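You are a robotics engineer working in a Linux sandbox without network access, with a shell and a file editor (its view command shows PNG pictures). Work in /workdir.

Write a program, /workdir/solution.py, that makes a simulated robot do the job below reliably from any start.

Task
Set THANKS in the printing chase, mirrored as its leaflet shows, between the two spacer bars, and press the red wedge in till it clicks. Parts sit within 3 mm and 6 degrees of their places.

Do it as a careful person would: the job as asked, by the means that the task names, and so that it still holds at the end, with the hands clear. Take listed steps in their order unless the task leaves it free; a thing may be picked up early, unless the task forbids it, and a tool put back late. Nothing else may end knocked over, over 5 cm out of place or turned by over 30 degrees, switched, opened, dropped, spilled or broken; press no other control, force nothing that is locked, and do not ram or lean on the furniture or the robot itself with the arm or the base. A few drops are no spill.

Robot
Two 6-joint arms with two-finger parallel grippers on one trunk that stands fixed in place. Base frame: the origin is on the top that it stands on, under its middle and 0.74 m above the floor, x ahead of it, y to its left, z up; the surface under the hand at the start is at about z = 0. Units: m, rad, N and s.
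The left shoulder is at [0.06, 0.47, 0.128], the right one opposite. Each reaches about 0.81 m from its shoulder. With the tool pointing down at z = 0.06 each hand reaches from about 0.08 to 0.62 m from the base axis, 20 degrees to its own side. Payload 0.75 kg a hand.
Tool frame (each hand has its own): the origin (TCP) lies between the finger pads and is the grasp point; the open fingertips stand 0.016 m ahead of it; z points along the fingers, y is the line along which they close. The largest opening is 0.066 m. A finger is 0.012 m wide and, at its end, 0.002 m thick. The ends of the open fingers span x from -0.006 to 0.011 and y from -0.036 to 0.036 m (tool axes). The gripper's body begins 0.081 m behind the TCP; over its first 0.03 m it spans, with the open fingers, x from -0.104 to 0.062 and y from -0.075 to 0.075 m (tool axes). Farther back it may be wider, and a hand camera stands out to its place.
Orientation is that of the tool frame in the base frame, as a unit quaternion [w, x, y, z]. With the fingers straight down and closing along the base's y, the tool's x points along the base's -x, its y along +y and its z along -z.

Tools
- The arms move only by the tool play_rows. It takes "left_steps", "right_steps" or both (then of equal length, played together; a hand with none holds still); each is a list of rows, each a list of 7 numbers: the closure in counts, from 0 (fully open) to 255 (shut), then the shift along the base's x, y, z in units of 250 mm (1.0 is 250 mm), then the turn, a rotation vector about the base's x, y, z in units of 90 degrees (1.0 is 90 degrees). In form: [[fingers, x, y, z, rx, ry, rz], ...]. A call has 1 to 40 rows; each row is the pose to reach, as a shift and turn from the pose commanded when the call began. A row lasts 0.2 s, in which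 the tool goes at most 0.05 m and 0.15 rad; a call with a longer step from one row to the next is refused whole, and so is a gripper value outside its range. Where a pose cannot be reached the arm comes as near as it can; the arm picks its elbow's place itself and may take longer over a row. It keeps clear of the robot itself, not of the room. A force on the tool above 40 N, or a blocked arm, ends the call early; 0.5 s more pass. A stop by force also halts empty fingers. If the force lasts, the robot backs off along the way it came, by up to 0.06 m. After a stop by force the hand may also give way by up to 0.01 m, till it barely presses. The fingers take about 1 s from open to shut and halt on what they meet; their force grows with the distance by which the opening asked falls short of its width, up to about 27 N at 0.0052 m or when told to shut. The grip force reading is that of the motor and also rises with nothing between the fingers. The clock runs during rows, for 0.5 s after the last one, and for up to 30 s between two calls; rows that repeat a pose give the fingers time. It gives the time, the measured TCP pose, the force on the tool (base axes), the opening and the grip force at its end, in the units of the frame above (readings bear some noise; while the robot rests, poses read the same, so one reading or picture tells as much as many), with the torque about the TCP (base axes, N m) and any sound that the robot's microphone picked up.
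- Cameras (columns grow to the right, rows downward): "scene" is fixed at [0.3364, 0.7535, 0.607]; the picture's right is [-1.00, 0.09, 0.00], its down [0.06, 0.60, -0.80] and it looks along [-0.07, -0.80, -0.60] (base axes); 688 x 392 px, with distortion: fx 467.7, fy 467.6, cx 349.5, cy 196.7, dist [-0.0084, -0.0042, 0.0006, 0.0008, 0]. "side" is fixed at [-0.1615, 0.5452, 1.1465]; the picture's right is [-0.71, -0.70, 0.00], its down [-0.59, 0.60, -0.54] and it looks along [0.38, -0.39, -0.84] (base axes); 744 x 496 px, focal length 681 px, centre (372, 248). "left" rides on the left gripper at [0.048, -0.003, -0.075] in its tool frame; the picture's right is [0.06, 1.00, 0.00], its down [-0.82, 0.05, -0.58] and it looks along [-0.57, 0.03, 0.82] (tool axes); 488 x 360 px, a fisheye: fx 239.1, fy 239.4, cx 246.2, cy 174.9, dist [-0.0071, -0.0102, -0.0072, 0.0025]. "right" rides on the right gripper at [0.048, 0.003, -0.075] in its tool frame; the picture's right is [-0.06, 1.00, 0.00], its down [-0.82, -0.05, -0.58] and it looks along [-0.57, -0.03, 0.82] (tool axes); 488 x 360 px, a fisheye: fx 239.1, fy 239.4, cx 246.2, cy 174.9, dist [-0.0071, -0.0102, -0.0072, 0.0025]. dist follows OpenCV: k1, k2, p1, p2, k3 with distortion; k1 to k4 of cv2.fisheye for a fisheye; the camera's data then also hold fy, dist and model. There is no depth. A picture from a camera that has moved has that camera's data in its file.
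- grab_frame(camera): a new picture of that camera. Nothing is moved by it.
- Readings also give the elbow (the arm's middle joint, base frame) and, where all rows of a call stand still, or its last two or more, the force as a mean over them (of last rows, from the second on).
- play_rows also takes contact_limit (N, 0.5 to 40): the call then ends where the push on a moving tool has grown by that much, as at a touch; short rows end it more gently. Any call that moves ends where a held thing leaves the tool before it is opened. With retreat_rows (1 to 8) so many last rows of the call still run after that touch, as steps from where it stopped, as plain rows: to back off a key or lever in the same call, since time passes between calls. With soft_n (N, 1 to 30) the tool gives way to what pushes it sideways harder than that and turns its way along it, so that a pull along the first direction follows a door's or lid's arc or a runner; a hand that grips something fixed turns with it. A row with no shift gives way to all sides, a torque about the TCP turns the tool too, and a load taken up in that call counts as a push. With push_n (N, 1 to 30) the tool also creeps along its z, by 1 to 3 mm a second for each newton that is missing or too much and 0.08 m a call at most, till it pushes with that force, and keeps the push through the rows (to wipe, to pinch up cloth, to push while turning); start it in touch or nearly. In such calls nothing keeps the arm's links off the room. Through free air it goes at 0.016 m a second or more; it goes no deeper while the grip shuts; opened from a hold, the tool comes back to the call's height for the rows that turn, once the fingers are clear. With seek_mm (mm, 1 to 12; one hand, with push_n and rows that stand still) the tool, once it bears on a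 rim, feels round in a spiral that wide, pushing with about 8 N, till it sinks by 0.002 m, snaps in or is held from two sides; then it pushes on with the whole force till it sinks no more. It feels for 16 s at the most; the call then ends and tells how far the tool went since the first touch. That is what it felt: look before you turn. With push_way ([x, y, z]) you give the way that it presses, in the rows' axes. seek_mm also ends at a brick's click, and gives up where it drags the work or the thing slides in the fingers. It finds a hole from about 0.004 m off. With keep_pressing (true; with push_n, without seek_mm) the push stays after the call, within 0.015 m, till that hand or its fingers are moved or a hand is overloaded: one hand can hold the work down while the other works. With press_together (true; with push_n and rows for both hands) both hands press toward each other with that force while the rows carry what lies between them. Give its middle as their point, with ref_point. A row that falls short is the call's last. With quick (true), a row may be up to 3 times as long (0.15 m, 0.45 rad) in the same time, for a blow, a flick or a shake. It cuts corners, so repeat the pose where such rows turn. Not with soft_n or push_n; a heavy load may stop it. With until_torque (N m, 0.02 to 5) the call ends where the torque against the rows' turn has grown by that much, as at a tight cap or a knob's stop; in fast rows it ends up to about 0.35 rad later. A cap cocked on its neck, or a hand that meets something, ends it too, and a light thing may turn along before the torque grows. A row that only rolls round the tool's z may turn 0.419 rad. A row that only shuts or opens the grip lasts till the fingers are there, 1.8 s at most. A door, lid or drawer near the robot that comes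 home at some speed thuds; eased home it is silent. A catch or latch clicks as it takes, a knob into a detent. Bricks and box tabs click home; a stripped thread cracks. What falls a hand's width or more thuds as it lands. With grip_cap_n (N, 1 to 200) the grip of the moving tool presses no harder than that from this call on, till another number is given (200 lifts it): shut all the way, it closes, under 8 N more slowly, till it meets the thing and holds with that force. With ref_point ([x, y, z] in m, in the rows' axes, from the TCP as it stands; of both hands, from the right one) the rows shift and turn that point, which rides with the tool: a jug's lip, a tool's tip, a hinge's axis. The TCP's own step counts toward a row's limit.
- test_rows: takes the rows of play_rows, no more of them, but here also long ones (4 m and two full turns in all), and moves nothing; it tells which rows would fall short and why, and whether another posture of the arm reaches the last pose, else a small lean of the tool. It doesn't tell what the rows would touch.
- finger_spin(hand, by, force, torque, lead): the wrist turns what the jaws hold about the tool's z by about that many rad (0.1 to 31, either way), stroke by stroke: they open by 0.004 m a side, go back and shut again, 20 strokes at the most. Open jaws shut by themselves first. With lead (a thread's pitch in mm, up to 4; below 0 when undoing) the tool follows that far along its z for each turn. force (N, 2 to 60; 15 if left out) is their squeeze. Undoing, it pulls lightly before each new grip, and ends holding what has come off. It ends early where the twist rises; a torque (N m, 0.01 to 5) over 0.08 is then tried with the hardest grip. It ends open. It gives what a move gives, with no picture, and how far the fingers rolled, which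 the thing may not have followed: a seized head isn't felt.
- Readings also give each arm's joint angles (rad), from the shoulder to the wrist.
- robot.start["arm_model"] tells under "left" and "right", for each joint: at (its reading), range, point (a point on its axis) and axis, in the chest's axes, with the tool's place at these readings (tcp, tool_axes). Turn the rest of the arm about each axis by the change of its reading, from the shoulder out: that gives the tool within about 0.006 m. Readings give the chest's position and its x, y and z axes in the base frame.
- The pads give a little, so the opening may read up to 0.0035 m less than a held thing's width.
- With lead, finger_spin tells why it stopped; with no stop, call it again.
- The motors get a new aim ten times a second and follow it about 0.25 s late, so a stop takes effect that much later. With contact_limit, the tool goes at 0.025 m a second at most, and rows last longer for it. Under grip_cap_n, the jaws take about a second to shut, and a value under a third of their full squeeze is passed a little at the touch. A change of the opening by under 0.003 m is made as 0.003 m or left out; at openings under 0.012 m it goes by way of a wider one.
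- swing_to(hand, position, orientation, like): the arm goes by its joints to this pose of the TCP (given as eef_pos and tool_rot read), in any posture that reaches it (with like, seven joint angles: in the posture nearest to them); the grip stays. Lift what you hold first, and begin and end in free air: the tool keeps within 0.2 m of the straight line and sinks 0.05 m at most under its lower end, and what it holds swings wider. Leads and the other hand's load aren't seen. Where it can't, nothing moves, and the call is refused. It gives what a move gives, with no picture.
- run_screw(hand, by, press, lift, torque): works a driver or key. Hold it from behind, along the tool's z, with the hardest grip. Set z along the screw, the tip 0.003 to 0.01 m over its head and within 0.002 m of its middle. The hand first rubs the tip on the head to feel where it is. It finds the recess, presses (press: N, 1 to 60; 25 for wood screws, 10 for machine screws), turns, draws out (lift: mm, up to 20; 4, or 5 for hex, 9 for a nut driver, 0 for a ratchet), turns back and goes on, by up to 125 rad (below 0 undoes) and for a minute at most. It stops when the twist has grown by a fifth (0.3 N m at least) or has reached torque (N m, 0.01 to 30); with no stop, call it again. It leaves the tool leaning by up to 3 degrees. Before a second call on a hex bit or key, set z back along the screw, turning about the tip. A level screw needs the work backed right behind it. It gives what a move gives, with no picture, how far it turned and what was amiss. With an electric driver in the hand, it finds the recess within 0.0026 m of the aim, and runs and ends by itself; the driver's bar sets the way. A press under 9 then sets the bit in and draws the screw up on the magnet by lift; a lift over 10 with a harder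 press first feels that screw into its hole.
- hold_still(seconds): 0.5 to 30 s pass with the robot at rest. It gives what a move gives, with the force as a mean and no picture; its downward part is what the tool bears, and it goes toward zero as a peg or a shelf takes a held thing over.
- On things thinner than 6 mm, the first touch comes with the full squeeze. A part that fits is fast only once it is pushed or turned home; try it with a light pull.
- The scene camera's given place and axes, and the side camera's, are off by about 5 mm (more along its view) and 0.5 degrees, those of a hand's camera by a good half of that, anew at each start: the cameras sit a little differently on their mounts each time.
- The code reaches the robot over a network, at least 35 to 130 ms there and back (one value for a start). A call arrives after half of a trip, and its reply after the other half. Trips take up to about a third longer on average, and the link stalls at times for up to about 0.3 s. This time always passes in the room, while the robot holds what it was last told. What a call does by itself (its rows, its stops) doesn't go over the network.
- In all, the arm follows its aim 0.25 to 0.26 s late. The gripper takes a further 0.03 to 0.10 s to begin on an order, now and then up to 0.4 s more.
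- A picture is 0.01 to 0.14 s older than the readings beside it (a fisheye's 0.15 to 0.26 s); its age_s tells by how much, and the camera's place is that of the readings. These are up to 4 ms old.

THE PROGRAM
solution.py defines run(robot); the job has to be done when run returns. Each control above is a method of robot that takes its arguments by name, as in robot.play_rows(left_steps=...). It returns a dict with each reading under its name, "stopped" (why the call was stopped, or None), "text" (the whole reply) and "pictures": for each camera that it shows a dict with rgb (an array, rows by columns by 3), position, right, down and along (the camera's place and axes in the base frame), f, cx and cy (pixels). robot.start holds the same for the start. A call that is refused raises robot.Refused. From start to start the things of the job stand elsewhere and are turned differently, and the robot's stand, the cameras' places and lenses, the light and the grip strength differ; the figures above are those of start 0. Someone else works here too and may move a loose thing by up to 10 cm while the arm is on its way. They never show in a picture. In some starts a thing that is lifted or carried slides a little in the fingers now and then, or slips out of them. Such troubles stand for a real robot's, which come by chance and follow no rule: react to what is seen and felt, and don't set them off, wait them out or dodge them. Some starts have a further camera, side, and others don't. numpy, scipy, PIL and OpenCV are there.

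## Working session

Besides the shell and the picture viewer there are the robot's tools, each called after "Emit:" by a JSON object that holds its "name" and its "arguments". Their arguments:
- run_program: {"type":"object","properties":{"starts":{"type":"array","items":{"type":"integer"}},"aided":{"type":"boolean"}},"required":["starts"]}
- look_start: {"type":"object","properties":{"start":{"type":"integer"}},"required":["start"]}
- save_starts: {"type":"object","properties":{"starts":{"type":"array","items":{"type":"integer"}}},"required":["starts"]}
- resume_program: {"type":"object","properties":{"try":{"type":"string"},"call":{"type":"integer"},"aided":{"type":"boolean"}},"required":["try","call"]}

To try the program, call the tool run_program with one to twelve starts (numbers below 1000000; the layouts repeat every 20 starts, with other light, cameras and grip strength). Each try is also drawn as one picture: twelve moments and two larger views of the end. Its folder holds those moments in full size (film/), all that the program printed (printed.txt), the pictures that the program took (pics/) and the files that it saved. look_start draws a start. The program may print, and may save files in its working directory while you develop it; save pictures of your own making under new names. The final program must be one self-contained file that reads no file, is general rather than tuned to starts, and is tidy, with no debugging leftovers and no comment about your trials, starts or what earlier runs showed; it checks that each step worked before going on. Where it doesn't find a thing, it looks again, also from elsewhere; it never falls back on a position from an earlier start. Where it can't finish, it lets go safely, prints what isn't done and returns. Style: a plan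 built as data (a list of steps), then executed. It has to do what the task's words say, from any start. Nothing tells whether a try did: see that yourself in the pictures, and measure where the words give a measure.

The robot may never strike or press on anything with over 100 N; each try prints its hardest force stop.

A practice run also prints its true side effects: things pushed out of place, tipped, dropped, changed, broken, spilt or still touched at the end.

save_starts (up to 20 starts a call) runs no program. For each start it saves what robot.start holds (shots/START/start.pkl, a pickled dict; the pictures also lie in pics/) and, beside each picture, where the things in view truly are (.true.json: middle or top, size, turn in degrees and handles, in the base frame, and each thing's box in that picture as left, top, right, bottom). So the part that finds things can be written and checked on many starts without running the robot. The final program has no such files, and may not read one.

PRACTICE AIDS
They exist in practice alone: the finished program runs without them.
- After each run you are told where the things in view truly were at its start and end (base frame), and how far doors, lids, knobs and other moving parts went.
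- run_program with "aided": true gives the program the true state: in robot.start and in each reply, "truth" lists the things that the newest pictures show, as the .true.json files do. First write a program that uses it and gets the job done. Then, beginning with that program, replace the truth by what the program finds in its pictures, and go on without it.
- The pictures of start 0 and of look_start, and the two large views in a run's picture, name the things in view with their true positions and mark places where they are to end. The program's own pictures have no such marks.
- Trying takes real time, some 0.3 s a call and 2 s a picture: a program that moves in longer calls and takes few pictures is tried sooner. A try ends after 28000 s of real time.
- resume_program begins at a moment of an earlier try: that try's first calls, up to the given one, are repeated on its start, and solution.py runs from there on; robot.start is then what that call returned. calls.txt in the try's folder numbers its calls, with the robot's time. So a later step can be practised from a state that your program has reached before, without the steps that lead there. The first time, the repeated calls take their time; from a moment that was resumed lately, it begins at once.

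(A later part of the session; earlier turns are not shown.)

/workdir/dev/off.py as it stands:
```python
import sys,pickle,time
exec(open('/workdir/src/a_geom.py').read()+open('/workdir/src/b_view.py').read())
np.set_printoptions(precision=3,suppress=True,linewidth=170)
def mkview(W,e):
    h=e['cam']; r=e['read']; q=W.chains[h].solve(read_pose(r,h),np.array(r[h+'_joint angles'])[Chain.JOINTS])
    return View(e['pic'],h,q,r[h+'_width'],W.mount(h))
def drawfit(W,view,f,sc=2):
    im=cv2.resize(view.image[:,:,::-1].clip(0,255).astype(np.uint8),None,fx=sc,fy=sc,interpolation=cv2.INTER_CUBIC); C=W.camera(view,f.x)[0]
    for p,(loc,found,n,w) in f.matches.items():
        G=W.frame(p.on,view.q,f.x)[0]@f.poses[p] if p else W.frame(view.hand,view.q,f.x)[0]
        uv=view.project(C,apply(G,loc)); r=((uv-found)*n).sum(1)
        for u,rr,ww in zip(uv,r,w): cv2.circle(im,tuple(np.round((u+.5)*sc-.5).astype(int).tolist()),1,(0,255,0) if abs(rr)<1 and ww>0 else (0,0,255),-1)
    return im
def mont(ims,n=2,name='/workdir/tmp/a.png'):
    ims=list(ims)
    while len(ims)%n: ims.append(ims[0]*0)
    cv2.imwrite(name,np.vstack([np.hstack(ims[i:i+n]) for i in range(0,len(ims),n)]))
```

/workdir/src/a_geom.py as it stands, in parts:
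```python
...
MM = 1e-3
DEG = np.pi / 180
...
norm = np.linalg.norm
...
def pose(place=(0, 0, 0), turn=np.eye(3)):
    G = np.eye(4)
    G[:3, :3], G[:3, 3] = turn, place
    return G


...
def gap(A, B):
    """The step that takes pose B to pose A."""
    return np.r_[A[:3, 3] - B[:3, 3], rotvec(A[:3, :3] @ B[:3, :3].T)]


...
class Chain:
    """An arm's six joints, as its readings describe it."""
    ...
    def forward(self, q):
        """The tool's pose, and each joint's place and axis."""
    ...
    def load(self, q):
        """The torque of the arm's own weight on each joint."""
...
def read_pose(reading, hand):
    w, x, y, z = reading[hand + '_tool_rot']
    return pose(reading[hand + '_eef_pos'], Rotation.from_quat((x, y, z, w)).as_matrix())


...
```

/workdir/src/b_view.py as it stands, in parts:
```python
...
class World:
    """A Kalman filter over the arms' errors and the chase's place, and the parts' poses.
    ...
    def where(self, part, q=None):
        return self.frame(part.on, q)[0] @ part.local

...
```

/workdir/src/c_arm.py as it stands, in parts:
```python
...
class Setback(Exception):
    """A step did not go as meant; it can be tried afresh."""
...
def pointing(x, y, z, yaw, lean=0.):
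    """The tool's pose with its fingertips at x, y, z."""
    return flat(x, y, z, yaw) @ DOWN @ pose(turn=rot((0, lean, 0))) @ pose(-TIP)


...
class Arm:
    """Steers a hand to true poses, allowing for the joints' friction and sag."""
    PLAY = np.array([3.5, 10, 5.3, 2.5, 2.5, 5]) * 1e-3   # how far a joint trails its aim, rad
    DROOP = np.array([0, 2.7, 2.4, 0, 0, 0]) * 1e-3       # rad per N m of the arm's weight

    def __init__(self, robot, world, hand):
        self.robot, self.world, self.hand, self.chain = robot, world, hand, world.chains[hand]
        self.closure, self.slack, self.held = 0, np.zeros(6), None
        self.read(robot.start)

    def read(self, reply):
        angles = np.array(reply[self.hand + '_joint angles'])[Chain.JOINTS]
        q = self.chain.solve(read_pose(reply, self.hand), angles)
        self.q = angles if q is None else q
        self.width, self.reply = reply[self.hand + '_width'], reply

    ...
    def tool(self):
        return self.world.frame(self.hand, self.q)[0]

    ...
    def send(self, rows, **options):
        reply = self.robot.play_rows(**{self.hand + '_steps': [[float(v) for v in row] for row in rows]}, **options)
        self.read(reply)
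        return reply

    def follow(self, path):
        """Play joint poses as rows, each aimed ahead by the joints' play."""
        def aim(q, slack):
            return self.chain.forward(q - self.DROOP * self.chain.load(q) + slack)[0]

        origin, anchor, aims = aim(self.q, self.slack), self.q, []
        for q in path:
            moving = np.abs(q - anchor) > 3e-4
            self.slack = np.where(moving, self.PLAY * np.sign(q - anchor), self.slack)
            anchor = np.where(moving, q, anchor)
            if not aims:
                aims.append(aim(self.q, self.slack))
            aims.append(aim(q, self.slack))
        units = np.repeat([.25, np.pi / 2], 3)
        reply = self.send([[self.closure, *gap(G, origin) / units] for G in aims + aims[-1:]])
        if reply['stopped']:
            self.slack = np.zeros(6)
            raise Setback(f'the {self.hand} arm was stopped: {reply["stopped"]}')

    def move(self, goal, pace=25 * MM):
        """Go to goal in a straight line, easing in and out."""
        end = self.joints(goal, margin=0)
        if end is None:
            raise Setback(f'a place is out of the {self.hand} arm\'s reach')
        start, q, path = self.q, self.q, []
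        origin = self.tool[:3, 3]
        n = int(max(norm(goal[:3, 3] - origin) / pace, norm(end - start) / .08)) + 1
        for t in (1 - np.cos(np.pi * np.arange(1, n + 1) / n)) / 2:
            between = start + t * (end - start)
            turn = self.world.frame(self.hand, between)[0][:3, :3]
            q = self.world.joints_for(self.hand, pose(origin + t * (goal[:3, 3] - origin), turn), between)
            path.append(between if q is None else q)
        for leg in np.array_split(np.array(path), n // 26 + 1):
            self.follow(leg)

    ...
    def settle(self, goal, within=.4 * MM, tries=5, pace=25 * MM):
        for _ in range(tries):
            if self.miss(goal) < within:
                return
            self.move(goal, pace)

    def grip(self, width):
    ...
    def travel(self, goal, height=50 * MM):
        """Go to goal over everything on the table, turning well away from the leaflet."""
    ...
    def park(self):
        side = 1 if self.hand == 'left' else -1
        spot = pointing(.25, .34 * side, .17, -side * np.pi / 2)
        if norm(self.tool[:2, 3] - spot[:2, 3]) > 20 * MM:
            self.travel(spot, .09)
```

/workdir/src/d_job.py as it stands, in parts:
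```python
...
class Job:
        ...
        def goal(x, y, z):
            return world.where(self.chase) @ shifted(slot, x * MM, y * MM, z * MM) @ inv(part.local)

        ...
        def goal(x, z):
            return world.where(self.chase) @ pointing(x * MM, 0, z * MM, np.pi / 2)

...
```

```bash
cd /workdir; cat > tmp/h3.py <<'E'
exec(open('/workdir/dev/off.py').read())
np.set_printoptions(formatter={'float':lambda x:'%5.1f'%x})
L=pickle.load(open(f'runs/010_start19/log.pkl','rb')); st=pickle.load(open('shots/19/start.pkl','rb')); ch=Chain(st,'right')
for i,c in enumerate(L):
    if c['name'][0] in 'cde' or (c['name'] in('tiny','b') and i%3): continue
    r=c['r']; ja=np.array(r['right_joint angles'])
    G,P,A=ch.forward(c['q']); J=np.vstack([np.cross(A,G[:3,3]-P).T,A.T]); tau=J.T@np.r_[r['right_force'],r['right_torque']]
    print('%-6s'%c['name'],'ja-u',(ja[Chain.JOINTS]-c['u'])*1e3,'%5.1f'%(ja[2]*1e3),'ja-q',(ja[Chain.JOINTS]-c['q'])*1e3,'%.2f'%r['time_s'])
print(L[0]['u'].tolist()); print(st['arm_model']['right'])
E
python tmp/h3.py
```

```text
pre    ja-u [ -0.3   2.6  10.2  -4.9  -8.0  -7.0]   0.0 ja-q [  0.0   0.8  -1.9   1.0   1.9  -0.9] 15.70
a      ja-u [ -3.3   1.6  14.2  -0.9 -12.0  -5.0]   0.0 ja-q [  0.5  -0.9   0.1  -1.3  -1.2   1.6] 16.50
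a      ja-u [ -1.3   5.6  11.2  -3.9 -11.0  -4.0]   0.0 ja-q [ -0.9   0.6  -0.8  -0.0  -0.8  -1.0] 17.30
a      ja-u [ -2.3   5.6  12.2   0.1  -9.0  -5.0]   0.0 ja-q [ -1.0  -0.6   0.2   1.8   0.2   0.5] 18.30
a      ja-u [ -1.3   6.6   9.2  -2.9  -6.0  -7.0]   0.0 ja-q [  0.5   1.1   0.7  -0.6   0.3  -0.2] 19.10
a      ja-u [  0.7   8.6   6.2  -5.9  -3.0   3.0]   0.0 ja-q [  0.9  -1.5   2.8  -0.3  -2.0  -0.4] 20.00
a      ja-u [ -2.3  10.6   3.2  -1.9  -2.0  -0.0]   0.0 ja-q [ -0.0   0.2   1.1   2.2  -0.3  -1.2] 20.80
a      ja-u [ -2.3   7.6   0.2  -4.9  -1.0  -3.0]   0.0 ja-q [  0.3  -0.1  -0.8   0.1   0.3   1.1] 21.60
a      ja-u [  0.7   6.6   5.2  -7.9  -7.0  -3.0]   0.0 ja-q [  0.5   0.8  -0.8  -0.3   0.7  -1.1] 22.50
a      ja-u [ -2.3   5.6   6.2  -3.9  -7.0  -6.0]   0.0 ja-q [  0.2   1.0  -1.8  -0.3   1.6  -0.5] 23.50
a      ja-u [ -0.3   2.6  12.2  -6.9 -11.0  -5.0]   0.0 ja-q [  0.6   2.0  -0.9  -0.9  -0.1   0.9] 24.40
a      ja-u [ -3.3   0.6  14.2  -1.9 -13.0  -5.0]   0.0 ja-q [  0.2  -0.1  -0.6  -0.2  -0.1  -0.9] 25.20
a      ja-u [ -1.3   1.6  13.2  -4.9 -12.0  -6.0]   0.0 ja-q [ -0.2   1.3  -1.6   1.2   1.5  -1.6] 26.10
a      ja-u [ -4.3   8.6  10.2  -1.9  -2.0  -7.0]   0.0 ja-q [ -1.0  -0.6  -0.2   1.2  -0.3   0.2] 26.90
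a      ja-u [ -0.3   5.6   8.2  -4.9 -10.0  -3.0]   0.0 ja-q [  0.5  -0.6  -0.3   0.2  -1.6   0.9] 27.70
a      ja-u [ -3.3   6.6   5.2  -0.9  -5.0  -1.0]   0.0 ja-q [ -0.0   0.5  -1.9   1.6   0.1  -1.0] 28.60
a      ja-u [ -2.3   5.6   4.2  -3.9  -5.0  -4.0]   0.0 ja-q [  0.6   1.8  -3.4  -0.4   3.6  -0.6] 29.40
astill ja-u [ -2.3   5.6   4.2  -3.9  -5.0  -4.0]   0.0 ja-q [ -0.3   0.5  -2.3   1.3   1.6  -2.1] 30.90
astill ja-u [ -2.3   5.6   6.2  -3.9  -5.0  -4.0]   0.0 ja-q [  0.9  -0.5  -0.1  -1.1   0.8  -0.0] 32.30
astill ja-u [ -2.3   6.6   6.2  -3.9  -5.0  -2.0]   0.0 ja-q [ -0.1   0.5  -1.1   0.8   1.5   0.3] 33.70
astill ja-u [ -2.3   6.6   6.2  -3.9  -5.0  -2.0]   0.0 ja-q [ -0.2   0.7  -2.2   0.8   2.3   0.3] 35.20
pre    ja-u [  4.7  33.6  15.2   1.1  -4.0   7.0]   0.0 ja-q [  0.4  -1.4   1.5  -1.8  -1.2   2.3] 36.80
b      ja-u [  6.7  33.6  15.2   0.1  -2.0   3.0]   0.0 ja-q [  0.3  -0.8  -0.9   1.1   1.2   0.2] 41.70
b      ja-u [  6.7  33.6  14.2  -1.9  -3.0   5.0]   0.0 ja-q [ -0.2  -0.2  -0.1  -1.1  -0.5  -1.4] 46.70
b      ja-u [  6.7  30.6  16.2   0.1  -5.0   7.0]   0.0 ja-q [ -0.2  -0.2  -0.8   0.9   0.9  -0.8] 51.60
b      ja-u [  7.7  29.6  14.2   0.1  -5.0   4.0]   0.0 ja-q [  1.3  -0.3   0.4  -1.8  -1.0  -1.1] 56.50
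b      ja-u [  5.7  31.6  16.2   1.1  -0.0   5.0]   0.0 ja-q [ -1.0   0.2   0.0   1.1  -0.6   1.0] 61.40
bstill ja-u [  5.7  27.6  14.2  -1.9  -1.0   4.0]   0.0 ja-q [  0.2  -1.1   1.2  -1.4  -0.9   0.4] 64.50
bstill ja-u [  5.7  27.6  14.2  -1.9  -1.0   4.0]   0.0 ja-q [ -0.1  -0.6   0.7  -1.5  -1.0   0.0] 66.00
bstill ja-u [  5.7  27.6  14.2  -1.9  -1.0   4.0]   0.0 ja-q [ -0.7   0.6   0.3   0.8   0.1  -1.1] 67.40
bstill ja-u [  5.7  25.6  14.2  -2.9  -1.0   4.0]   0.0 ja-q [  0.6   0.1  -0.8  -1.9   1.9   0.7] 68.80
pre    ja-u [ -2.3   2.6   9.2  -3.9  -8.0  -3.0]   0.0 ja-q [ -0.6  -0.7  -0.2  -0.1   1.0  -0.7] 70.50
pre    ja-u [  4.7  35.6  11.2   1.1  -0.0   3.0]   0.0 ja-q [ -0.6   1.5  -3.3   0.3   2.3  -0.5] 110.50
pre    ja-u [ -3.3   4.6   3.2  -3.9  -1.0  -5.0]   0.0 ja-q [  0.2  -0.2   0.0  -0.6  -0.8  -0.9] 134.60
pre    ja-u [  2.7  17.6  12.2  -0.9  -4.0   2.0]   0.0 ja-q [ -0.5   1.9  -2.5   0.5   2.5  -0.2] 158.20
tiny   ja-u [  2.6  16.5  10.2  -0.9  -2.0   2.0]   0.0 ja-q [ -0.4   0.8  -3.3   0.5   3.4  -0.2] 161.30
tiny   ja-u [  2.7  16.6  10.2  -0.9  -2.0   2.0]   0.0 ja-q [ -0.2   0.4  -1.9   0.5   2.4  -0.1] 164.40
tiny   ja-u [  2.6  16.5  10.2  -0.9  -2.0   2.0]   0.0 ja-q [  0.6   0.3  -0.8  -1.4   1.6   1.3] 167.50
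tiny   ja-u [  1.7  16.6  10.2  -0.9  -2.0   2.0]   0.0 ja-q [ -0.4  -0.0   0.2  -1.4   1.0   1.3] 170.70
tiny   ja-u [  1.6  16.5   8.2  -0.9  -2.0   2.0]   0.0 ja-q [ -0.3  -0.2  -0.8  -1.4   0.2   1.3] 173.80
tiny   ja-u [  1.7  16.6   8.2  -0.9  -2.0   2.0]   0.0 ja-q [ -0.1  -0.3  -0.3  -1.4  -0.2   1.4] 176.90
still  ja-u [  1.7  16.6   8.2  -0.9  -2.0   2.0]   0.0 ja-q [  0.2  -0.2  -0.5  -1.4  -0.2   1.7] 180.40
still  ja-u [  1.7  16.6   8.2  -0.9  -2.0  -0.0]   0.0 ja-q [  0.3  -0.4  -0.2  -1.3  -0.3  -0.1] 181.90
still  ja-u [  1.7  16.6   8.2  -0.9  -2.0  -0.0]   0.0 ja-q [  0.3  -0.2  -0.0  -1.3  -0.6  -0.2] 183.30
still  ja-u [  1.7  16.6   8.2  -0.9  -2.0  -0.0]   0.0 ja-q [  0.2  -0.5   0.4  -1.3  -0.8  -0.3] 184.70
still  ja-u [  1.7  16.6   8.2  -0.9  -2.0  -0.0]   0.0 ja-q [  0.2  -0.5   0.4  -1.3  -0.8  -0.3] 186.20
[0.9373313981510167, 0.4634361200665166, 1.3717558382808772, 0.03490409232118486, 1.317007940142176, -0.6389802042466607]
{'at': [0.89884, 0.23492, 0.0, 1.31545, 0.0014, 1.61286, 0.89064], 'range': [[-3.05433, 3.05433], [-1.81514, 1.22173], [0.0, 0.0], [0.03491, 3.10669], [-3.05433, 3.05433], [-1.8326, 2.19911], [-3.05433, 3.05433]], 'point': [[0.06, -0.47, -0.048], [0.06, -0.47, 0.0], [0.06, -0.47, 0.0], [0.1395, -0.37, 0.2779], [0.264, -0.2135, 0.282], [0.3262, -0.1353, 0.2841], [0.3247, -0.1369, 0.1793]], 'axis': [[0.0, 0.0, 1.0], [-0.7827, 0.6224, 0.0], [0.0, 0.0, 0.0], [-0.7827, 0.6224, 0.0], [0.6223, 0.7825, 0.0204], [-0.7827, 0.6224, 0.0014], [-0.0145, -0.0161, -0.9998]], 'slides': [False, False, False, False, False, False, False], 'tcp': [0.3234, -0.1385, 0.0844], 'tool_axes': [[-0.9999, -0.0075, 0.0139], [-0.0077, 0.9998, -0.016], [-0.0137, -0.0161, -0.9998]]}
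```

```bash
cd /workdir; cat > tmp/h4.py <<'E'
exec(open('/workdir/dev/off.py').read())
L=pickle.load(open(f'runs/010_start19/log.pkl','rb')); st=pickle.load(open('shots/19/start.pkl','rb')); ch=Chain(st,'right')
for nm in 'abcde':
    I=[i for i,c in enumerate(L) if c['name']==nm]
    ja=np.array([L[i]['r']['right_joint angles'] for i in [I[0]-1]+I])[:,Chain.JOINTS]
    d=np.round(np.diff(ja,axis=0)/1.534e-3).astype(int)
    print(nm)
    for j in range(6): print('  j%d'%(j+1),' '.join('%3d'%v for v in d[:,j]))
    G=[read_pose(L[i]['r'],'right') for i in [I[0]-1]+I]; g=np.array([gap(b,a) for a,b in zip(G,G[1:])])*1e3
    U=[ch.forward(L[i]['u'])[0] for i in [I[0]-1]+I]; gu=np.array([gap(b,a) for a,b in zip(U,U[1:])])*1e3
    if nm in 'ac':
      for j in range(6): print('  %s %5.2f:'%('x y z rx ry rz'.split()[j],gu[:,j].mean()),' '.join('%4.1f'%v for v in g[:,j]))
E
python tmp/h4.py; sed -n 8,14p runs/010_start19/calls.txt | cut -c1-400
```

```text
a
  j1   0   3   1   3   3   0   2   4   0   3   0   3   0   5   0   3
  j2   1   5   2   3   3   3   0   1   1   0   1   3   7   0   3   1
  j3   5   0   3   0   0   0   0   5   3   6   3   1   0   1   0   1
  j4   5   0   5   0   0   5   0   0   5   0   5   0   4   0   5   0
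  j5  -5  -1  -1   0   0  -1  -1  -6  -2  -5  -3  -1   5  -7   1  -2
  j6   3   3   1   1   8   0   0   2   0   3   2   1   1   5   3   0
  x -1.89: -1.7 -2.3 -2.0 -1.3 -1.9 -1.0 -1.4 -2.6 -1.7 -2.6 -1.6 -2.1 -2.5 -1.4 -1.5 -1.5
  y  0.75:  0.3  1.6  0.6  1.0  1.0  0.8  0.9  1.1  0.2  0.2  0.4  0.9 -0.9  2.8  0.1  1.2
  z -2.24: -3.1 -2.9 -2.8 -0.9 -3.0 -2.0 -0.7 -2.8 -2.2 -1.8 -2.7 -2.1 -5.0 -0.4 -1.7 -1.3
  rx -1.06:  1.3 -4.2 -1.4  0.0 -7.3  1.4  1.6  0.0  1.4 -1.4  1.2 -2.7 -12.7  7.0 -1.7  3.0
  ry  4.03:  9.9  1.4  7.1  2.8  4.3  4.3  1.4  0.0  7.1  1.4  7.1  0.0 15.7 -4.4  7.0 -0.0
  rz -1.08: -5.6  0.1  0.0  0.0 -8.3 -1.5  4.2  0.0 -1.5  1.5 -7.1  2.9 -1.0 -1.7 -8.4  2.7
b
  j1  -3  -2   0  -3  -3   0  -2  -4   0  -4   0  -1  -3  -1  -3  -2
  j2  -3  -2  -1  -2  -1  -3  -3  -1  -3   0  -2  -5  -1  -1  -2  -3
  j3  -3  -1  -1  -1  -5  -1   0  -3  -2  -5  -1  -1   0  -3  -1  -3
  j4  -1  -5   0  -1   0  -6   0   0  -5   0  -6   0   0  -5   0  -4
  j5   5  -2   5   1   6  -1   0   3   1   6   0   0   2   4   3   1
  j6  -7  -1   0  -1  -4   0  -2  -3   0  -3  -3  -1  -2  -1  -2  -3
c
  j1   3   1   2   3   0   4   1   3   2   3   1   0   5   0   3   3
  j2   5   3   1   0   3   3   1   1   6   0   2   0   3   3   1   2
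  j3   5   0   1   1   0   1   5   2   0   3   2   3   3   0   2   1
  j4   5   0   0   0   5   5   0   0   4   1   5   0   0   5   4   0
  j5  -2   1  -1  -4   0  -3  -5  -2   2  -5   1  -6  -5   3  -2  -3
  j6   3   0   1   5   0   1   3   3   0   3   5   0   5   0   1   3
  x -1.89: -3.8 -1.0 -1.3 -1.8 -1.4 -2.3 -1.2 -2.0 -2.5 -1.2 -3.0  0.1 -3.4 -1.9 -2.5 -1.6
  y  0.75:  0.4  0.3  0.5  1.9  0.8  2.0 -0.1  1.1  0.1  1.4 -0.2  0.5  1.7  0.0  1.0  1.7
  z -2.24: -4.5 -2.4 -1.4 -1.1 -2.3 -2.2 -2.4 -1.7 -3.9 -1.2 -2.3 -1.9 -2.5 -2.3 -2.1 -1.9
  rx -1.06: -2.9 -5.6 -4.2  4.2 -1.5  2.8 -0.0 -1.4 -4.2  1.5 -5.9  4.2  0.0 -5.7  0.1  0.0
  ry  4.03: 11.3  2.8  1.4 -1.4  9.9  2.9  2.8  1.4 10.0 -1.5 11.4 -1.4  0.0 11.3  5.6  0.0
  rz -1.08: -2.7  3.0  0.1 -0.1 -2.8 -1.5 -1.4  0.0 -1.3  1.4 -6.9 -0.2  0.0 -2.6 -0.0  0.0
d
  j1   0  -5   0  -3  -3   0  -3  -3  -2  -1  -1  -3  -1  -2  -3  -1
  j2  -4   0  -3  -5   0  -2  -1  -3  -4   0  -2   0  -1  -2  -1  -5
  j3  -1  -3   0   0  -3  -2  -5   0  -1  -5  -1  -5   0  -1  -3   0
  j4  -1   0  -7   0   0  -6   0   0  -5   0  -6   0   0  -5   0  -5
  j5   1   5   0   0   5   1   2   1   1   6  -3   6   3   0   3  -1
  j6   0  -2  -3  -1  -2  -3  -3  -1  -2   0  -5  -2  -1  -1  -2   0
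e
  j1   3   0   3   1   3   1   3   1   3   3   0   2   0   3   3   0
  j2   1   6   0   3   0   1   3   2   3   0   3   0   7   1   0   1
  j3   4   2   3   0   3   3   1   2   0   6   0   2   0   0   3   3
  j4   0   5   0   5   0   4   0   5   0   0   5   0   5   0   0   5
  j5  -6   3  -8   0  -3  -2  -3  -1   0  -5   1  -3   5  -3  -5  -3
  j6   3   0   1   3   3   1   1   3   3   1   0   3   3   3   2   0
8 18.3 s play_rows
9 19.1 s play_rows
10 20.0 s play_rows
11 20.8 s play_rows
12 21.6 s play_rows
13 22.5 s play_rows
14 23.5 s play_rows
```

```bash
cd /workdir; cat > dev/e7.py <<'E'
import pickle
def run(robot):
    W=World(robot.start); L=Arm(robot,W,'left'); A=Arm(robot,W,'right'); L.park(); log=[]
    A.travel(pointing(.33,-.1,.15,np.pi/2)); units=np.repeat([.25,np.pi/2],3)
    def step(name,d,n=1):
        rows=[[0,*(d*(i+1)/n/units)] for i in range(n)]; rows+=rows[-1:]
        r=A.send(rows); log.append(dict(name=name,d=d.copy(),q=A.q.copy(),r={k:v for k,v in r.items() if k.startswith('right') or k=='time_s'}))
    E=np.eye(6)*1e-3
    for name,d,k in (('z',-E[2]*.7,30),('x',E[0]*.4,50),('y',E[1]*.4,50),('rx',E[3]*1.5,50),('rz',E[5]*1.5,30),('z2',-E[2]*2,10)):
        step('pre',d*k,5)
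        for i in range(20): step(name,d)
    pickle.dump(log,open('log.pkl','wb'))
E
cat src/a_geom.py src/b_view.py src/c_arm.py dev/e7.py > solution.py
```

```text
(no output)
```

Emit:
{"name": "run_program", "arguments": {"starts": [19], "aided": true}}

```text
start 19: the program ran to its end; ended at 150 s after 130 calls; force stops 0; side effects: none; picture: runs/011_start19/film.png
truly, at the start (base frame, m): letter s block middle [0.34, 0.221, 0.016], turned -92.0 degrees; letter k block middle [0.269, 0.221, 0.016], turned -87.0 degrees; letter n block middle [0.411, 0.16, 0.016], turned -92.0 degrees; letter a block middle [0.411, 0.221, 0.016], turned -88.0 degrees; letter h block middle [0.34, 0.16, 0.016], turned -87.0 degrees; letter t block middle [0.269, 0.099, 0.016], turned -88.0 degrees; spacer bar middle [0.345, -0.283, 0.012], turned -2.0 degrees; spacer bar middle [0.343, -0.329, 0.012], turned -2.0 degrees; locking wedge middle [0.341, -0.377, 0.021], turned -2.0 degrees; letter r block middle [0.34, 0.099, 0.016], turned -94.0 degrees; letter e block middle [0.269, 0.16, 0.016], turned -94.0 degrees; printing chase middle [0.34, -0.09, 0.01], turned -90.0 degrees; type tray middle [0.34, 0.16, 0.006], turned -90.0 degrees; spacer tray middle [0.343, -0.331, 0.006], turned -92.0 degrees; type leaflet middle [0.613, -0.12, 0.133], turned -89.0 degrees
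truly, at the end (base frame, m): letter s block middle [0.34, 0.221, 0.016], turned -92.0 degrees; letter k block middle [0.269, 0.221, 0.016], turned -87.0 degrees; letter n block middle [0.411, 0.16, 0.016], turned -92.0 degrees; letter a block middle [0.411, 0.221, 0.016], turned -88.0 degrees; letter h block middle [0.34, 0.16, 0.016], turned -87.0 degrees; letter t block middle [0.269, 0.099, 0.016], turned -88.0 degrees; spacer bar middle [0.345, -0.283, 0.012], turned -2.0 degrees; spacer bar middle [0.343, -0.329, 0.012], turned -2.0 degrees; locking wedge middle [0.341, -0.377, 0.021], turned -2.0 degrees; printing chase middle [0.34, -0.09, 0.01], turned -90.0 degrees; letter r block middle [0.34, 0.099, 0.016], turned -94.0 degrees; type tray middle [0.34, 0.16, 0.006], turned -90.0 degrees; letter e block middle [0.269, 0.16, 0.016], turned -94.0 degrees; type leaflet middle [0.613, -0.12, 0.133], turned -89.0 degrees; spacer tray middle [0.343, -0.331, 0.006], turned -92.0 degrees
```

```bash
cd /workdir; cat > tmp/h5.py <<'E'
exec(open('/workdir/dev/off.py').read())
L=pickle.load(open(sys.argv[1]+'/log.pkl','rb')); st=pickle.load(open('shots/19/start.pkl','rb')); ch=Chain(st,'right')
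for nm in dict.fromkeys(c['name'] for c in L if c['name']!='pre'):
    I=[i for i,c in enumerate(L) if c['name']==nm]
    ja=np.array([L[i]['r']['right_joint angles'] for i in [I[0]-1]+I])[:,Chain.JOINTS]
    d=np.round(np.diff(ja,axis=0)/1.534e-3).astype(int)
    print(nm)
    for j in range(6):
        if d[:,j].any(): print('  j%d'%(j+1),' '.join('%2d'%v for v in d[:,j]))
    G=[read_pose(L[i]['r'],'right') for i in [I[0]-1]+I]; g=np.array([gap(b,G[0]) for b in G[1:]])*1e3-np.cumsum([L[i]['d'] for i in I],0)*1e3
    for j in range(3): print('  %s:'%('x y z rx ry rz'.split()[j]),' '.join('%4.1f'%v for v in g[:,j]))
E
python tmp/h5.py runs/011_start19
```

```text
z
  j1  0  1  0  0  0  0  0  0  0  0  0  0  0  0  0  0  0  0  0  0
  j2  0  1  1  0  1  1  0  0  0  0  0  0  1  0  0  0  1  0  0  0
  j3  1  0  0  0  1  0  3  1  1  1  1  1  0  2  1  2  0  4  0  0
  j5  0 -1 -1  0 -2 -1 -1 -2 -3  0 -1 -3  0 -2 -1 -3  0 -3  0 -1
  j6  0  0  0 -1  0  0  0  0  0  0  0  0  0  0  0  0  0  0  0  0
  x: -0.1 -0.1 -0.1  0.0  0.4  0.3  0.2  0.2  0.0  0.0  0.2  0.1  0.1 -0.1 -0.1 -0.3 -0.1 -0.4 -0.5 -0.4
  y:  0.0  0.1  0.3  0.5  0.8  0.9  1.2  1.0  1.3  1.2  1.0  1.1  1.1  1.0  1.2  1.0  0.9  0.7  0.7  0.9
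  z: -0.0 -0.4 -0.1 -0.3 -0.0 -0.1 -0.4 -0.4 -0.7 -0.3 -0.0  0.1  0.4  0.2  0.3 -0.1  0.1 -1.2 -0.7 -0.2
x
  j1  0 -1  0  0  0 -1  0  0 -1 -1  0  0  0 -1 -1  0  0 -1  0  0
  j2  0  0  0  2  1  0  0  0  1  0  0  0  1  0  3  1  0  1  0  0
  j3 -1  0  0 -5 -1  0  0 -1  0  0 -1  0 -1 -1 -5 -1  0 -1  0  0
  j4  0  0  0  0  0  1  0  0  0  0  0  0  0  0  0  0  0  0  0  0
  j5  0  0  0  3  0  0  0  0  0  1  0  0  1  0  4  0  0  0  0  0
  j6 -1  0  0 -1  0 -1  0  0 -1 -1  0  0  0 -1  0  0  0 -1  0 -1
  x:  0.3 -0.0 -0.2  0.3  0.1  0.3 -0.0 -0.2  0.1  0.2  0.0 -0.3 -0.7 -0.5  0.4  0.1 -0.1  0.1 -0.2 -0.1
  y: -0.2 -0.1  0.0  0.4  0.4  0.3  0.4  0.5 -0.1 -0.5 -0.4 -0.3 -0.3 -0.4  0.4  0.5  0.6  0.0  0.1 -0.1
  z: -0.2 -0.1  0.0  0.1  0.2 -0.2 -0.2 -0.2 -0.3 -0.3 -0.2 -0.2  0.0  0.5  0.7  0.8  0.9  0.2  0.2 -0.1
y
  j1  0  0  1  0  1  0  0  0  0  0  0  1  0  0  1  0  1  0  0  0
  j2  1  0  1  0  1  0  5  0  0  1  1  1  0  1  1  1  3  0  2  0
  j3 -1  0 -1 -1 -2 -1 -6  0  0 -5  0 -1 -1 -4 -1 -4 -1 -1 -3  0
  j5  0  1  0  0  3  0  1  0  0  2  0  1  0  2  0  1  1  0  0  0
  j6  1  0  1  0  1  0  0  0  0  0  0  1  0  0  1  1  0  0  0  0
  x: -0.1 -0.1 -0.4 -0.4 -0.6 -0.6  0.2  0.2  0.2  0.8  0.6  0.4  0.5  0.5  0.5  0.3  0.1  0.1  0.7  0.7
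  y:  0.4  0.1  0.4  0.1  0.5  0.2  0.9  0.6  0.4  0.5  0.4  0.8  0.6  0.6  0.9  1.3  1.4  1.2  1.3  1.1
  z: -0.2 -0.2 -0.3 -0.2  0.0  0.1 -0.4 -0.4 -0.3  0.4  0.4 -0.1  0.0  0.6  0.2  0.7  0.6  0.6  0.2  0.3
rx
  j1  0  0  0  0 -1  0 -1  0  0 -1  0  0  0  0  0 -1  0  0  0  0
  j2 -1 -1  0  0 -4  0  0  0 -1 -3  0  0  0 -1  0  0  0 -1 -1  0
  j3  1  1  0  1  5  0  0  0  0  6  0  0  0  0  2  1  0  0  2  0
  j4  3  0  0  0  3  0  0  0  0  4  0  0  0  0  3  0  0  0  0  0
  j5 -1 -1  0 -1 -5  0  0  0  0 -6  0  0  0  0 -6  0  0  0 -5  0
  j6 -1  0  0  0 -3  0  0  0  0 -2  0  0  0  0 -1  0  0  0  0  0
  x: -0.4 -0.4 -0.5 -0.5 -0.4 -0.3 -0.3 -0.2 -0.2 -0.1 -0.1 -0.1 -0.2 -0.2 -0.6 -0.6 -0.6 -0.6  0.1  0.0
  y:  1.0  0.9  0.8  0.7  0.5  0.1  0.1  0.0  0.0 -0.3 -0.4 -0.4 -0.4 -0.4  0.8  0.7  0.6  0.5  1.1  1.0
  z:  0.3  0.2  0.3  0.2  0.3  0.4  0.6  0.8  0.9  0.4  0.5  0.7  0.8  1.0  0.4  0.5  0.6  0.7  0.9  0.9
rz
  j1  0  0  0  0  0  0  0  0  0  0 -1  0  0  0  0  0  0  0  0  0
  j2  0  0 -1  0  0  0  0  0 -1  0  0  0  0  0  0 -1  0  0  0  0
  j3  1  0  0  0  0  0  0  0  0  0  0  0  0  0  0 -1  0  0  0  0
  j4  0  0  0  0  0  0  0  0  0  1  1  0 -1  0  0  0  0  0 -1  0
  j5  0  0  0  1  0  0  0  0  0  1  1  0  3  0  0  0  0  0  0  0
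  j6 -1  0  0 -5  0  0  0  0  0 -5 -1  0 -3  0  0  0  0  0 -2  0
  x: -0.1 -0.2 -0.2  0.0  0.0  0.0  0.1  0.1 -0.2 -0.6 -0.5 -0.4 -0.8 -0.7 -0.6 -0.7 -0.6 -0.5 -0.3 -0.3
  y: -0.2 -0.3 -0.4 -1.1 -1.1 -1.2 -1.2 -1.3 -1.1 -1.1 -1.4 -1.4 -2.2 -2.1 -2.1 -2.1 -2.1 -2.1 -2.2 -2.1
  z:  0.0  0.0  0.1  0.3  0.4  0.6  0.7  0.8  0.8  1.1  1.2  1.4  1.5  1.7  2.0  2.2  2.4  2.5  2.7  2.8
z2
  j1  0 -1  0  0  0  0  0  0  0  0  0  0  0  0  0  0  0  0  0  0
  j2  0  0  0  2  0  3  0  0  2  3  0  0  1  2  0  1  0  1  3  1
  j3  2  3  1  0  5  3  5  4  0  4  3  5  1  0  5  1  4  5  0  5
  j4  0  0  0  0  0  0  0  1  0  0  0  0  0  0  0  1  0  0  0  0
  j5 -3 -5 -3 -3 -3 -4 -5 -5 -1 -5 -5 -6 -1 -3 -5 -3 -3 -5 -5 -3
  j6  0  0  0  0  0  0 -1 -1  0 -1  0 -1  0  0  0  0 -1  0 -1  0
  x:  0.0 -0.3  0.1  0.6  0.3  0.5  0.2  0.1  0.5  0.3  0.0  0.1  0.1  0.7  0.4  0.6  0.4 -0.1  0.3  0.2
  y:  0.0 -0.1  0.2  0.7  0.4  0.4  0.3 -0.1  0.4  0.2 -0.1 -0.4  0.0  0.2 -0.2 -0.1  0.0 -0.3 -0.1 -0.8
  z:  0.7  1.1  2.9  3.1  3.2  2.9  2.5  2.5  3.1  1.9  1.8  1.6  2.8  2.9  2.9  3.1  3.7  3.5  2.5  1.7
```

```bash
cd /workdir; python - <<'E'
s=open('src/c_arm.py').read()
a=s.index('    PLAY = np.array'); b=s.index('    def read(self, reply)')
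s=s[:a]+'''    PLAY = np.array([3.5, 12, 4, 2, 0, 4]) * 1e-3     # how far a joint trails its aim, rad
    DROOP = np.array([0, 2.7, 2.4, 0, 0, 0]) * 1e-3   # rad per N m of the arm's weight
    GAIN, STILL, ALIGNED = .4, 1e-3, .5 * DEG

    def __init__(self, robot, world, hand):
        self.robot, self.world, self.hand, self.chain = robot, world, hand, world.chains[hand]
        self.closure, self.held = 0, None
        self.read(robot.start)
        self.aim = self.bearing(self.q)

    def bearing(self, q):
        """The aim at which the joints bear the arm's weight at q."""
        return q - self.DROOP * self.chain.load(q)

'''+s[b:]
a=s.index('    def follow(self, path)'); b=s.index('    def move(self, goal')
s=s[:a]+'''    def follow(self, path):
        """Play joint poses as rows, each aimed ahead by the joints' play."""
        anchor, lead, aims, far = self.q, self.aim - self.bearing(self.q), [], norm(path[-1] - self.q) > .15
        for q in path:
            moving = np.abs(q - anchor) > self.STILL
            lead, anchor = np.where(moving, self.PLAY * np.sign(q - anchor), lead), np.where(moving, q, anchor)
            if not aims:
                aims.append(self.bearing(self.q) + lead)
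            aims.append(self.bearing(q) + lead)
        driven, origin = anchor != self.q, self.chain.forward(self.aim)[0]
        steps = [gap(self.chain.forward(aim)[0], origin) / np.repeat([.25, np.pi / 2], 3) for aim in aims + aims[-1:]]
        stopped = self.send([[self.closure, *step] for step in steps])['stopped']
        if stopped:
            self.aim = self.bearing(self.q)
            raise Setback(f'the {self.hand} arm was stopped: {stopped}')
        found = aims[-1] - self.bearing(self.q)
        expected = np.where(driven, lead, np.clip(found, -self.PLAY, self.PLAY))
        self.aim = aims[-1] + (.7 if far else self.GAIN) * (expected - found)

'''+s[b:]
s=s.replace('''                return
            self.move(goal, pace)''','''                return
            aligned = norm(gap(goal, self.tool)[3:]) < self.ALIGNED
            self.move(pose(goal[:3, 3], self.tool[:3, :3]) if aligned else goal, pace)''')
open('src/c_arm.py','w').write(s)
E
cat > dev/e8.py <<'E'
import pickle
def run(robot):
    W=World(robot.start); arms=[Arm(robot,W,h) for h in ('left','right')]; log=[]
    V=dict(a=dict(),b=dict(GAIN=.7),c=dict(ALIGNED=0),d=dict(PLAY=np.array([3,10,3,1.5,0,3])*1e-3),e=dict(PLAY=np.array([4,13,5,2.5,2,4.5])*1e-3),f=dict(ALIGNED=1*DEG,STILL=2e-3))
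    rng=np.random.default_rng(0)
    for A,B,s in ((arms[0],arms[1],1),(arms[1],arms[0],-1)):
        B.park()
        for rep in range(5):
            for name,v in V.items():
                for k in ('GAIN','ALIGNED','PLAY','STILL'): setattr(A,k,v.get(k,getattr(Arm,k)))
                x,y=rng.uniform(.3,.38),s*rng.uniform(.0,.1); yaw=rng.choice([-1,1])*np.pi/2 if rep%2 else -s*np.pi/2
                A.travel(pointing(x,y,.115,-s*np.pi/2))
                for stage,(d,dz) in enumerate(((2e-3,.092),(1e-3,.092),(0,.084))):
                    x+=rng.normal()*d; y+=rng.normal()*d; goal=pointing(x,y,dz,-s*np.pi/2); es=[]
                    for t in range(4):
                        A.settle(goal,0,1,5*MM); es.append(gap(A.tool,goal))
                        if norm(es[-1][:2])<.4*MM and abs(es[-1][2])<.8*MM: break
                    log.append((name,A.hand,stage,np.array(es)))
    pickle.dump(log,open('log.pkl','wb'))
E
cat src/a_geom.py src/b_view.py src/c_arm.py dev/e8.py > solution.py
cat > tmp/h6.py <<'E'
import pickle,sys,numpy as np
np.set_printoptions(precision=2,suppress=True)
L=pickle.load(open(sys.argv[1]+'/log.pkl','rb'))
for nm in dict.fromkeys(l[0] for l in L):
    for st in range(3):
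        E=[l[3]*1e3 for l in L if l[0]==nm and l[2]==st]
        f=np.array([e[0] for e in E]); later=np.vstack([e[1:] for e in E]); last=np.array([e[-1] for e in E])
        r=lambda a:np.sqrt((a**2).mean(0))
        print(nm,st,'first',r(f)[:3],'later',r(later)[:3],'last',r(last),'n %.1f'%np.mean([len(e) for e in E]))
E
```

```text
(no output)
```

Emit:
{"name": "run_program", "arguments": {"starts": [19], "aided": true}}

```text
start 19: the program crashed; ended at 191 s after 130 calls; force stops 0; side effects: none; picture: runs/012_start19/film.png
truly, at the start (base frame, m): letter s block middle [0.34, 0.221, 0.016], turned -92.0 degrees; letter k block middle [0.269, 0.221, 0.016], turned -87.0 degrees; letter n block middle [0.411, 0.16, 0.016], turned -92.0 degrees; letter a block middle [0.411, 0.221, 0.016], turned -88.0 degrees; letter h block middle [0.34, 0.16, 0.016], turned -87.0 degrees; letter t block middle [0.269, 0.099, 0.016], turned -88.0 degrees; spacer bar middle [0.345, -0.283, 0.012], turned -2.0 degrees; spacer bar middle [0.343, -0.329, 0.012], turned -2.0 degrees; locking wedge middle [0.341, -0.377, 0.021], turned -2.0 degrees; letter r block middle [0.34, 0.099, 0.016], turned -94.0 degrees; letter e block middle [0.269, 0.16, 0.016], turned -94.0 degrees; printing chase middle [0.34, -0.09, 0.01], turned -90.0 degrees; type tray middle [0.34, 0.16, 0.006], turned -90.0 degrees; spacer tray middle [0.343, -0.331, 0.006], turned -92.0 degrees; type leaflet middle [0.613, -0.12, 0.133], turned -89.0 degrees
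truly, at the end (base frame, m): letter s block middle [0.34, 0.221, 0.016], turned -92.0 degrees; letter k block middle [0.269, 0.221, 0.016], turned -87.0 degrees; letter n block middle [0.411, 0.16, 0.016], turned -92.0 degrees; letter a block middle [0.411, 0.221, 0.016], turned -88.0 degrees; letter h block middle [0.34, 0.16, 0.016], turned -87.0 degrees; letter t block middle [0.269, 0.099, 0.016], turned -88.0 degrees; spacer bar middle [0.345, -0.283, 0.012], turned -2.0 degrees; spacer bar middle [0.343, -0.329, 0.012], turned -2.0 degrees; locking wedge middle [0.341, -0.377, 0.021], turned -2.0 degrees; letter r block middle [0.34, 0.099, 0.016], turned -94.0 degrees; type tray middle [0.34, 0.16, 0.006], turned -90.0 degrees; letter e block middle [0.269, 0.16, 0.016], turned -94.0 degrees; printing chase middle [0.34, -0.09, 0.01], turned -90.0 degrees; spacer tray middle [0.343, -0.331, 0.006], turned -92.0 degrees; folded cream t-shirt middle [0.305, -0.555, 0.031], turned -89.0 degrees; folded cream t-shirt middle [0.315, -0.551, 0.01], turned -91.0 degrees
Traceback (most recent call last):
  File "solution.py", line 745, in run
    A.travel(pointing(x,y,.115,-s*np.pi/2))
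    ~~~~~~~~^^^^^^^^^^^^^^^^^^^^^^^^^^^^^^^
  File "solution.py", line 723, in travel
    self.move(above)
    ~~~~~~~~~^^^^^^^
  File "solution.py", line 676, in move
    raise Setback(f'a place is out of the {self.hand} arm\'s reach')
<run_path>.Setback: a place is out of the left arm's reach
```

```bash
cd /workdir; python tmp/h6.py runs/012_start19
```

```text
Traceback (most recent call last):
  File "/workdir/tmp/h6.py", line 3, in <module>
    L=pickle.load(open(sys.argv[1]+'/log.pkl','rb'))
                  ~~~~^^^^^^^^^^^^^^^^^^^^^^^^^^^^^
FileNotFoundError: [Errno 2] No such file or directory: 'runs/012_start19/log.pkl'
```

```bash
cd /workdir; sed -i 's/x,y=rng.uniform(.3,.38),s\*rng.uniform(.0,.1)/x,y=rng.uniform(.3,.36),s*rng.uniform(.02,.1)/' dev/e8.py; cat src/a_geom.py src/b_view.py src/c_arm.py dev/e8.py > solution.py
```

```text
(no output)
```

Emit:
{"name": "run_program", "arguments": {"starts": [19], "aided": true}}

```text
start 19: the program ran to its end; ended at 981 s after 696 calls; force stops 0; side effects: none; picture: runs/013_start19/film.png
truly, at the start (base frame, m): letter s block middle [0.34, 0.221, 0.016], turned -92.0 degrees; letter k block middle [0.269, 0.221, 0.016], turned -87.0 degrees; letter n block middle [0.411, 0.16, 0.016], turned -92.0 degrees; letter a block middle [0.411, 0.221, 0.016], turned -88.0 degrees; letter h block middle [0.34, 0.16, 0.016], turned -87.0 degrees; letter t block middle [0.269, 0.099, 0.016], turned -88.0 degrees; spacer bar middle [0.345, -0.283, 0.012], turned -2.0 degrees; spacer bar middle [0.343, -0.329, 0.012], turned -2.0 degrees; locking wedge middle [0.341, -0.377, 0.021], turned -2.0 degrees; letter r block middle [0.34, 0.099, 0.016], turned -94.0 degrees; letter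 e block middle [0.269, 0.16, 0.016], turned -94.0 degrees; printing chase middle [0.34, -0.09, 0.01], turned -90.0 degrees; type tray middle [0.34, 0.16, 0.006], turned -90.0 degrees; spacer tray middle [0.343, -0.331, 0.006], turned -92.0 degrees; type leaflet middle [0.613, -0.12, 0.133], turned -89.0 degrees
truly, at the end (base frame, m): letter s block middle [0.34, 0.221, 0.016], turned -92.0 degrees; letter k block middle [0.269, 0.221, 0.016], turned -87.0 degrees; letter n block middle [0.411, 0.16, 0.016], turned -92.0 degrees; letter a block middle [0.411, 0.221, 0.016], turned -88.0 degrees; letter h block middle [0.34, 0.16, 0.016], turned -87.0 degrees; letter t block middle [0.269, 0.099, 0.016], turned -88.0 degrees; spacer bar middle [0.345, -0.283, 0.012], turned -2.0 degrees; spacer bar middle [0.343, -0.329, 0.012], turned -2.0 degrees; locking wedge middle [0.341, -0.377, 0.021], turned -2.0 degrees; printing chase middle [0.34, -0.09, 0.01], turned -90.0 degrees; letter r block middle [0.34, 0.099, 0.016], turned -94.0 degrees; type tray middle [0.34, 0.16, 0.006], turned -90.0 degrees; letter e block middle [0.269, 0.16, 0.016], turned -94.0 degrees; type leaflet middle [0.613, -0.12, 0.133], turned -89.0 degrees; spacer tray middle [0.343, -0.331, 0.006], turned -92.0 degrees
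```

```bash
cd /workdir; python tmp/h6.py runs/013_start19
```

```text
a 0 first [0.84 1.13 1.35] later [0.61 1.13 0.9 ] last [0.54 0.65 0.81 3.03 3.29 3.71] n 3.0
a 1 first [0.67 0.73 0.85] later [0.83 0.66 0.94] last [0.62 0.59 0.59 3.77 4.8  2.93] n 3.2
a 2 first [0.85 0.83 2.11] later [0.58 0.6  1.14] last [0.46 0.4  0.99 3.1  2.97 3.07] n 3.5
b 0 first [0.95 0.66 1.72] later [0.49 0.51 1.25] last [0.37 0.56 1.35 2.9  3.16 3.13] n 3.8
b 1 first [0.96 1.22 1.13] later [0.58 0.76 1.45] last [0.55 0.68 1.52 2.86 3.49 2.1 ] n 3.6
b 2 first [1.01 0.99 2.04] later [0.54 0.52 1.07] last [0.46 0.44 0.83 3.49 3.26 3.03] n 3.2
c 0 first [0.91 1.07 1.94] later [0.63 0.86 1.15] last [0.52 0.72 1.15 4.36 2.32 2.05] n 3.8
c 1 first [0.57 0.65 0.91] later [0.55 0.83 0.71] last [0.34 0.78 0.68 3.19 1.18 1.9 ] n 3.2
c 2 first [0.5  0.81 1.43] later [0.47 0.61 1.02] last [0.45 0.38 0.74 2.41 1.61 3.63] n 3.4
d 0 first [1.22 1.13 2.91] later [0.55 0.63 1.04] last [0.38 0.67 1.14 5.16 3.72 2.1 ] n 3.9
d 1 first [0.67 0.94 0.7 ] later [0.72 0.77 0.76] last [0.29 0.44 0.62 2.97 3.46 1.9 ] n 3.1
d 2 first [0.89 0.93 2.46] later [0.71 0.66 1.21] last [0.43 0.49 1.17 5.1  3.16 1.67] n 3.5
e 0 first [1.3  0.68 1.42] later [0.71 0.8  1.01] last [0.43 0.71 0.94 4.92 4.58 2.65] n 3.8
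e 1 first [0.61 0.96 1.34] later [0.75 0.83 1.12] last [0.81 0.88 1.19 4.36 3.66 2.37] n 3.7
e 2 first [0.66 0.91 1.19] later [0.85 0.79 1.19] last [0.52 0.7  1.02 4.31 5.46 2.1 ] n 4.0
f 0 first [1.04 1.13 1.99] later [0.65 0.56 0.99] last [0.41 0.66 0.98 4.17 2.93 2.49] n 3.7
f 1 first [0.68 0.6  0.85] later [0.77 0.55 0.67] last [0.63 0.4  0.5  3.52 3.52 2.57] n 3.3
f 2 first [0.76 0.69 1.69] later [0.79 0.72 0.89] last [0.81 0.65 0.86 4.07 3.66 3.07] n 3.4
```

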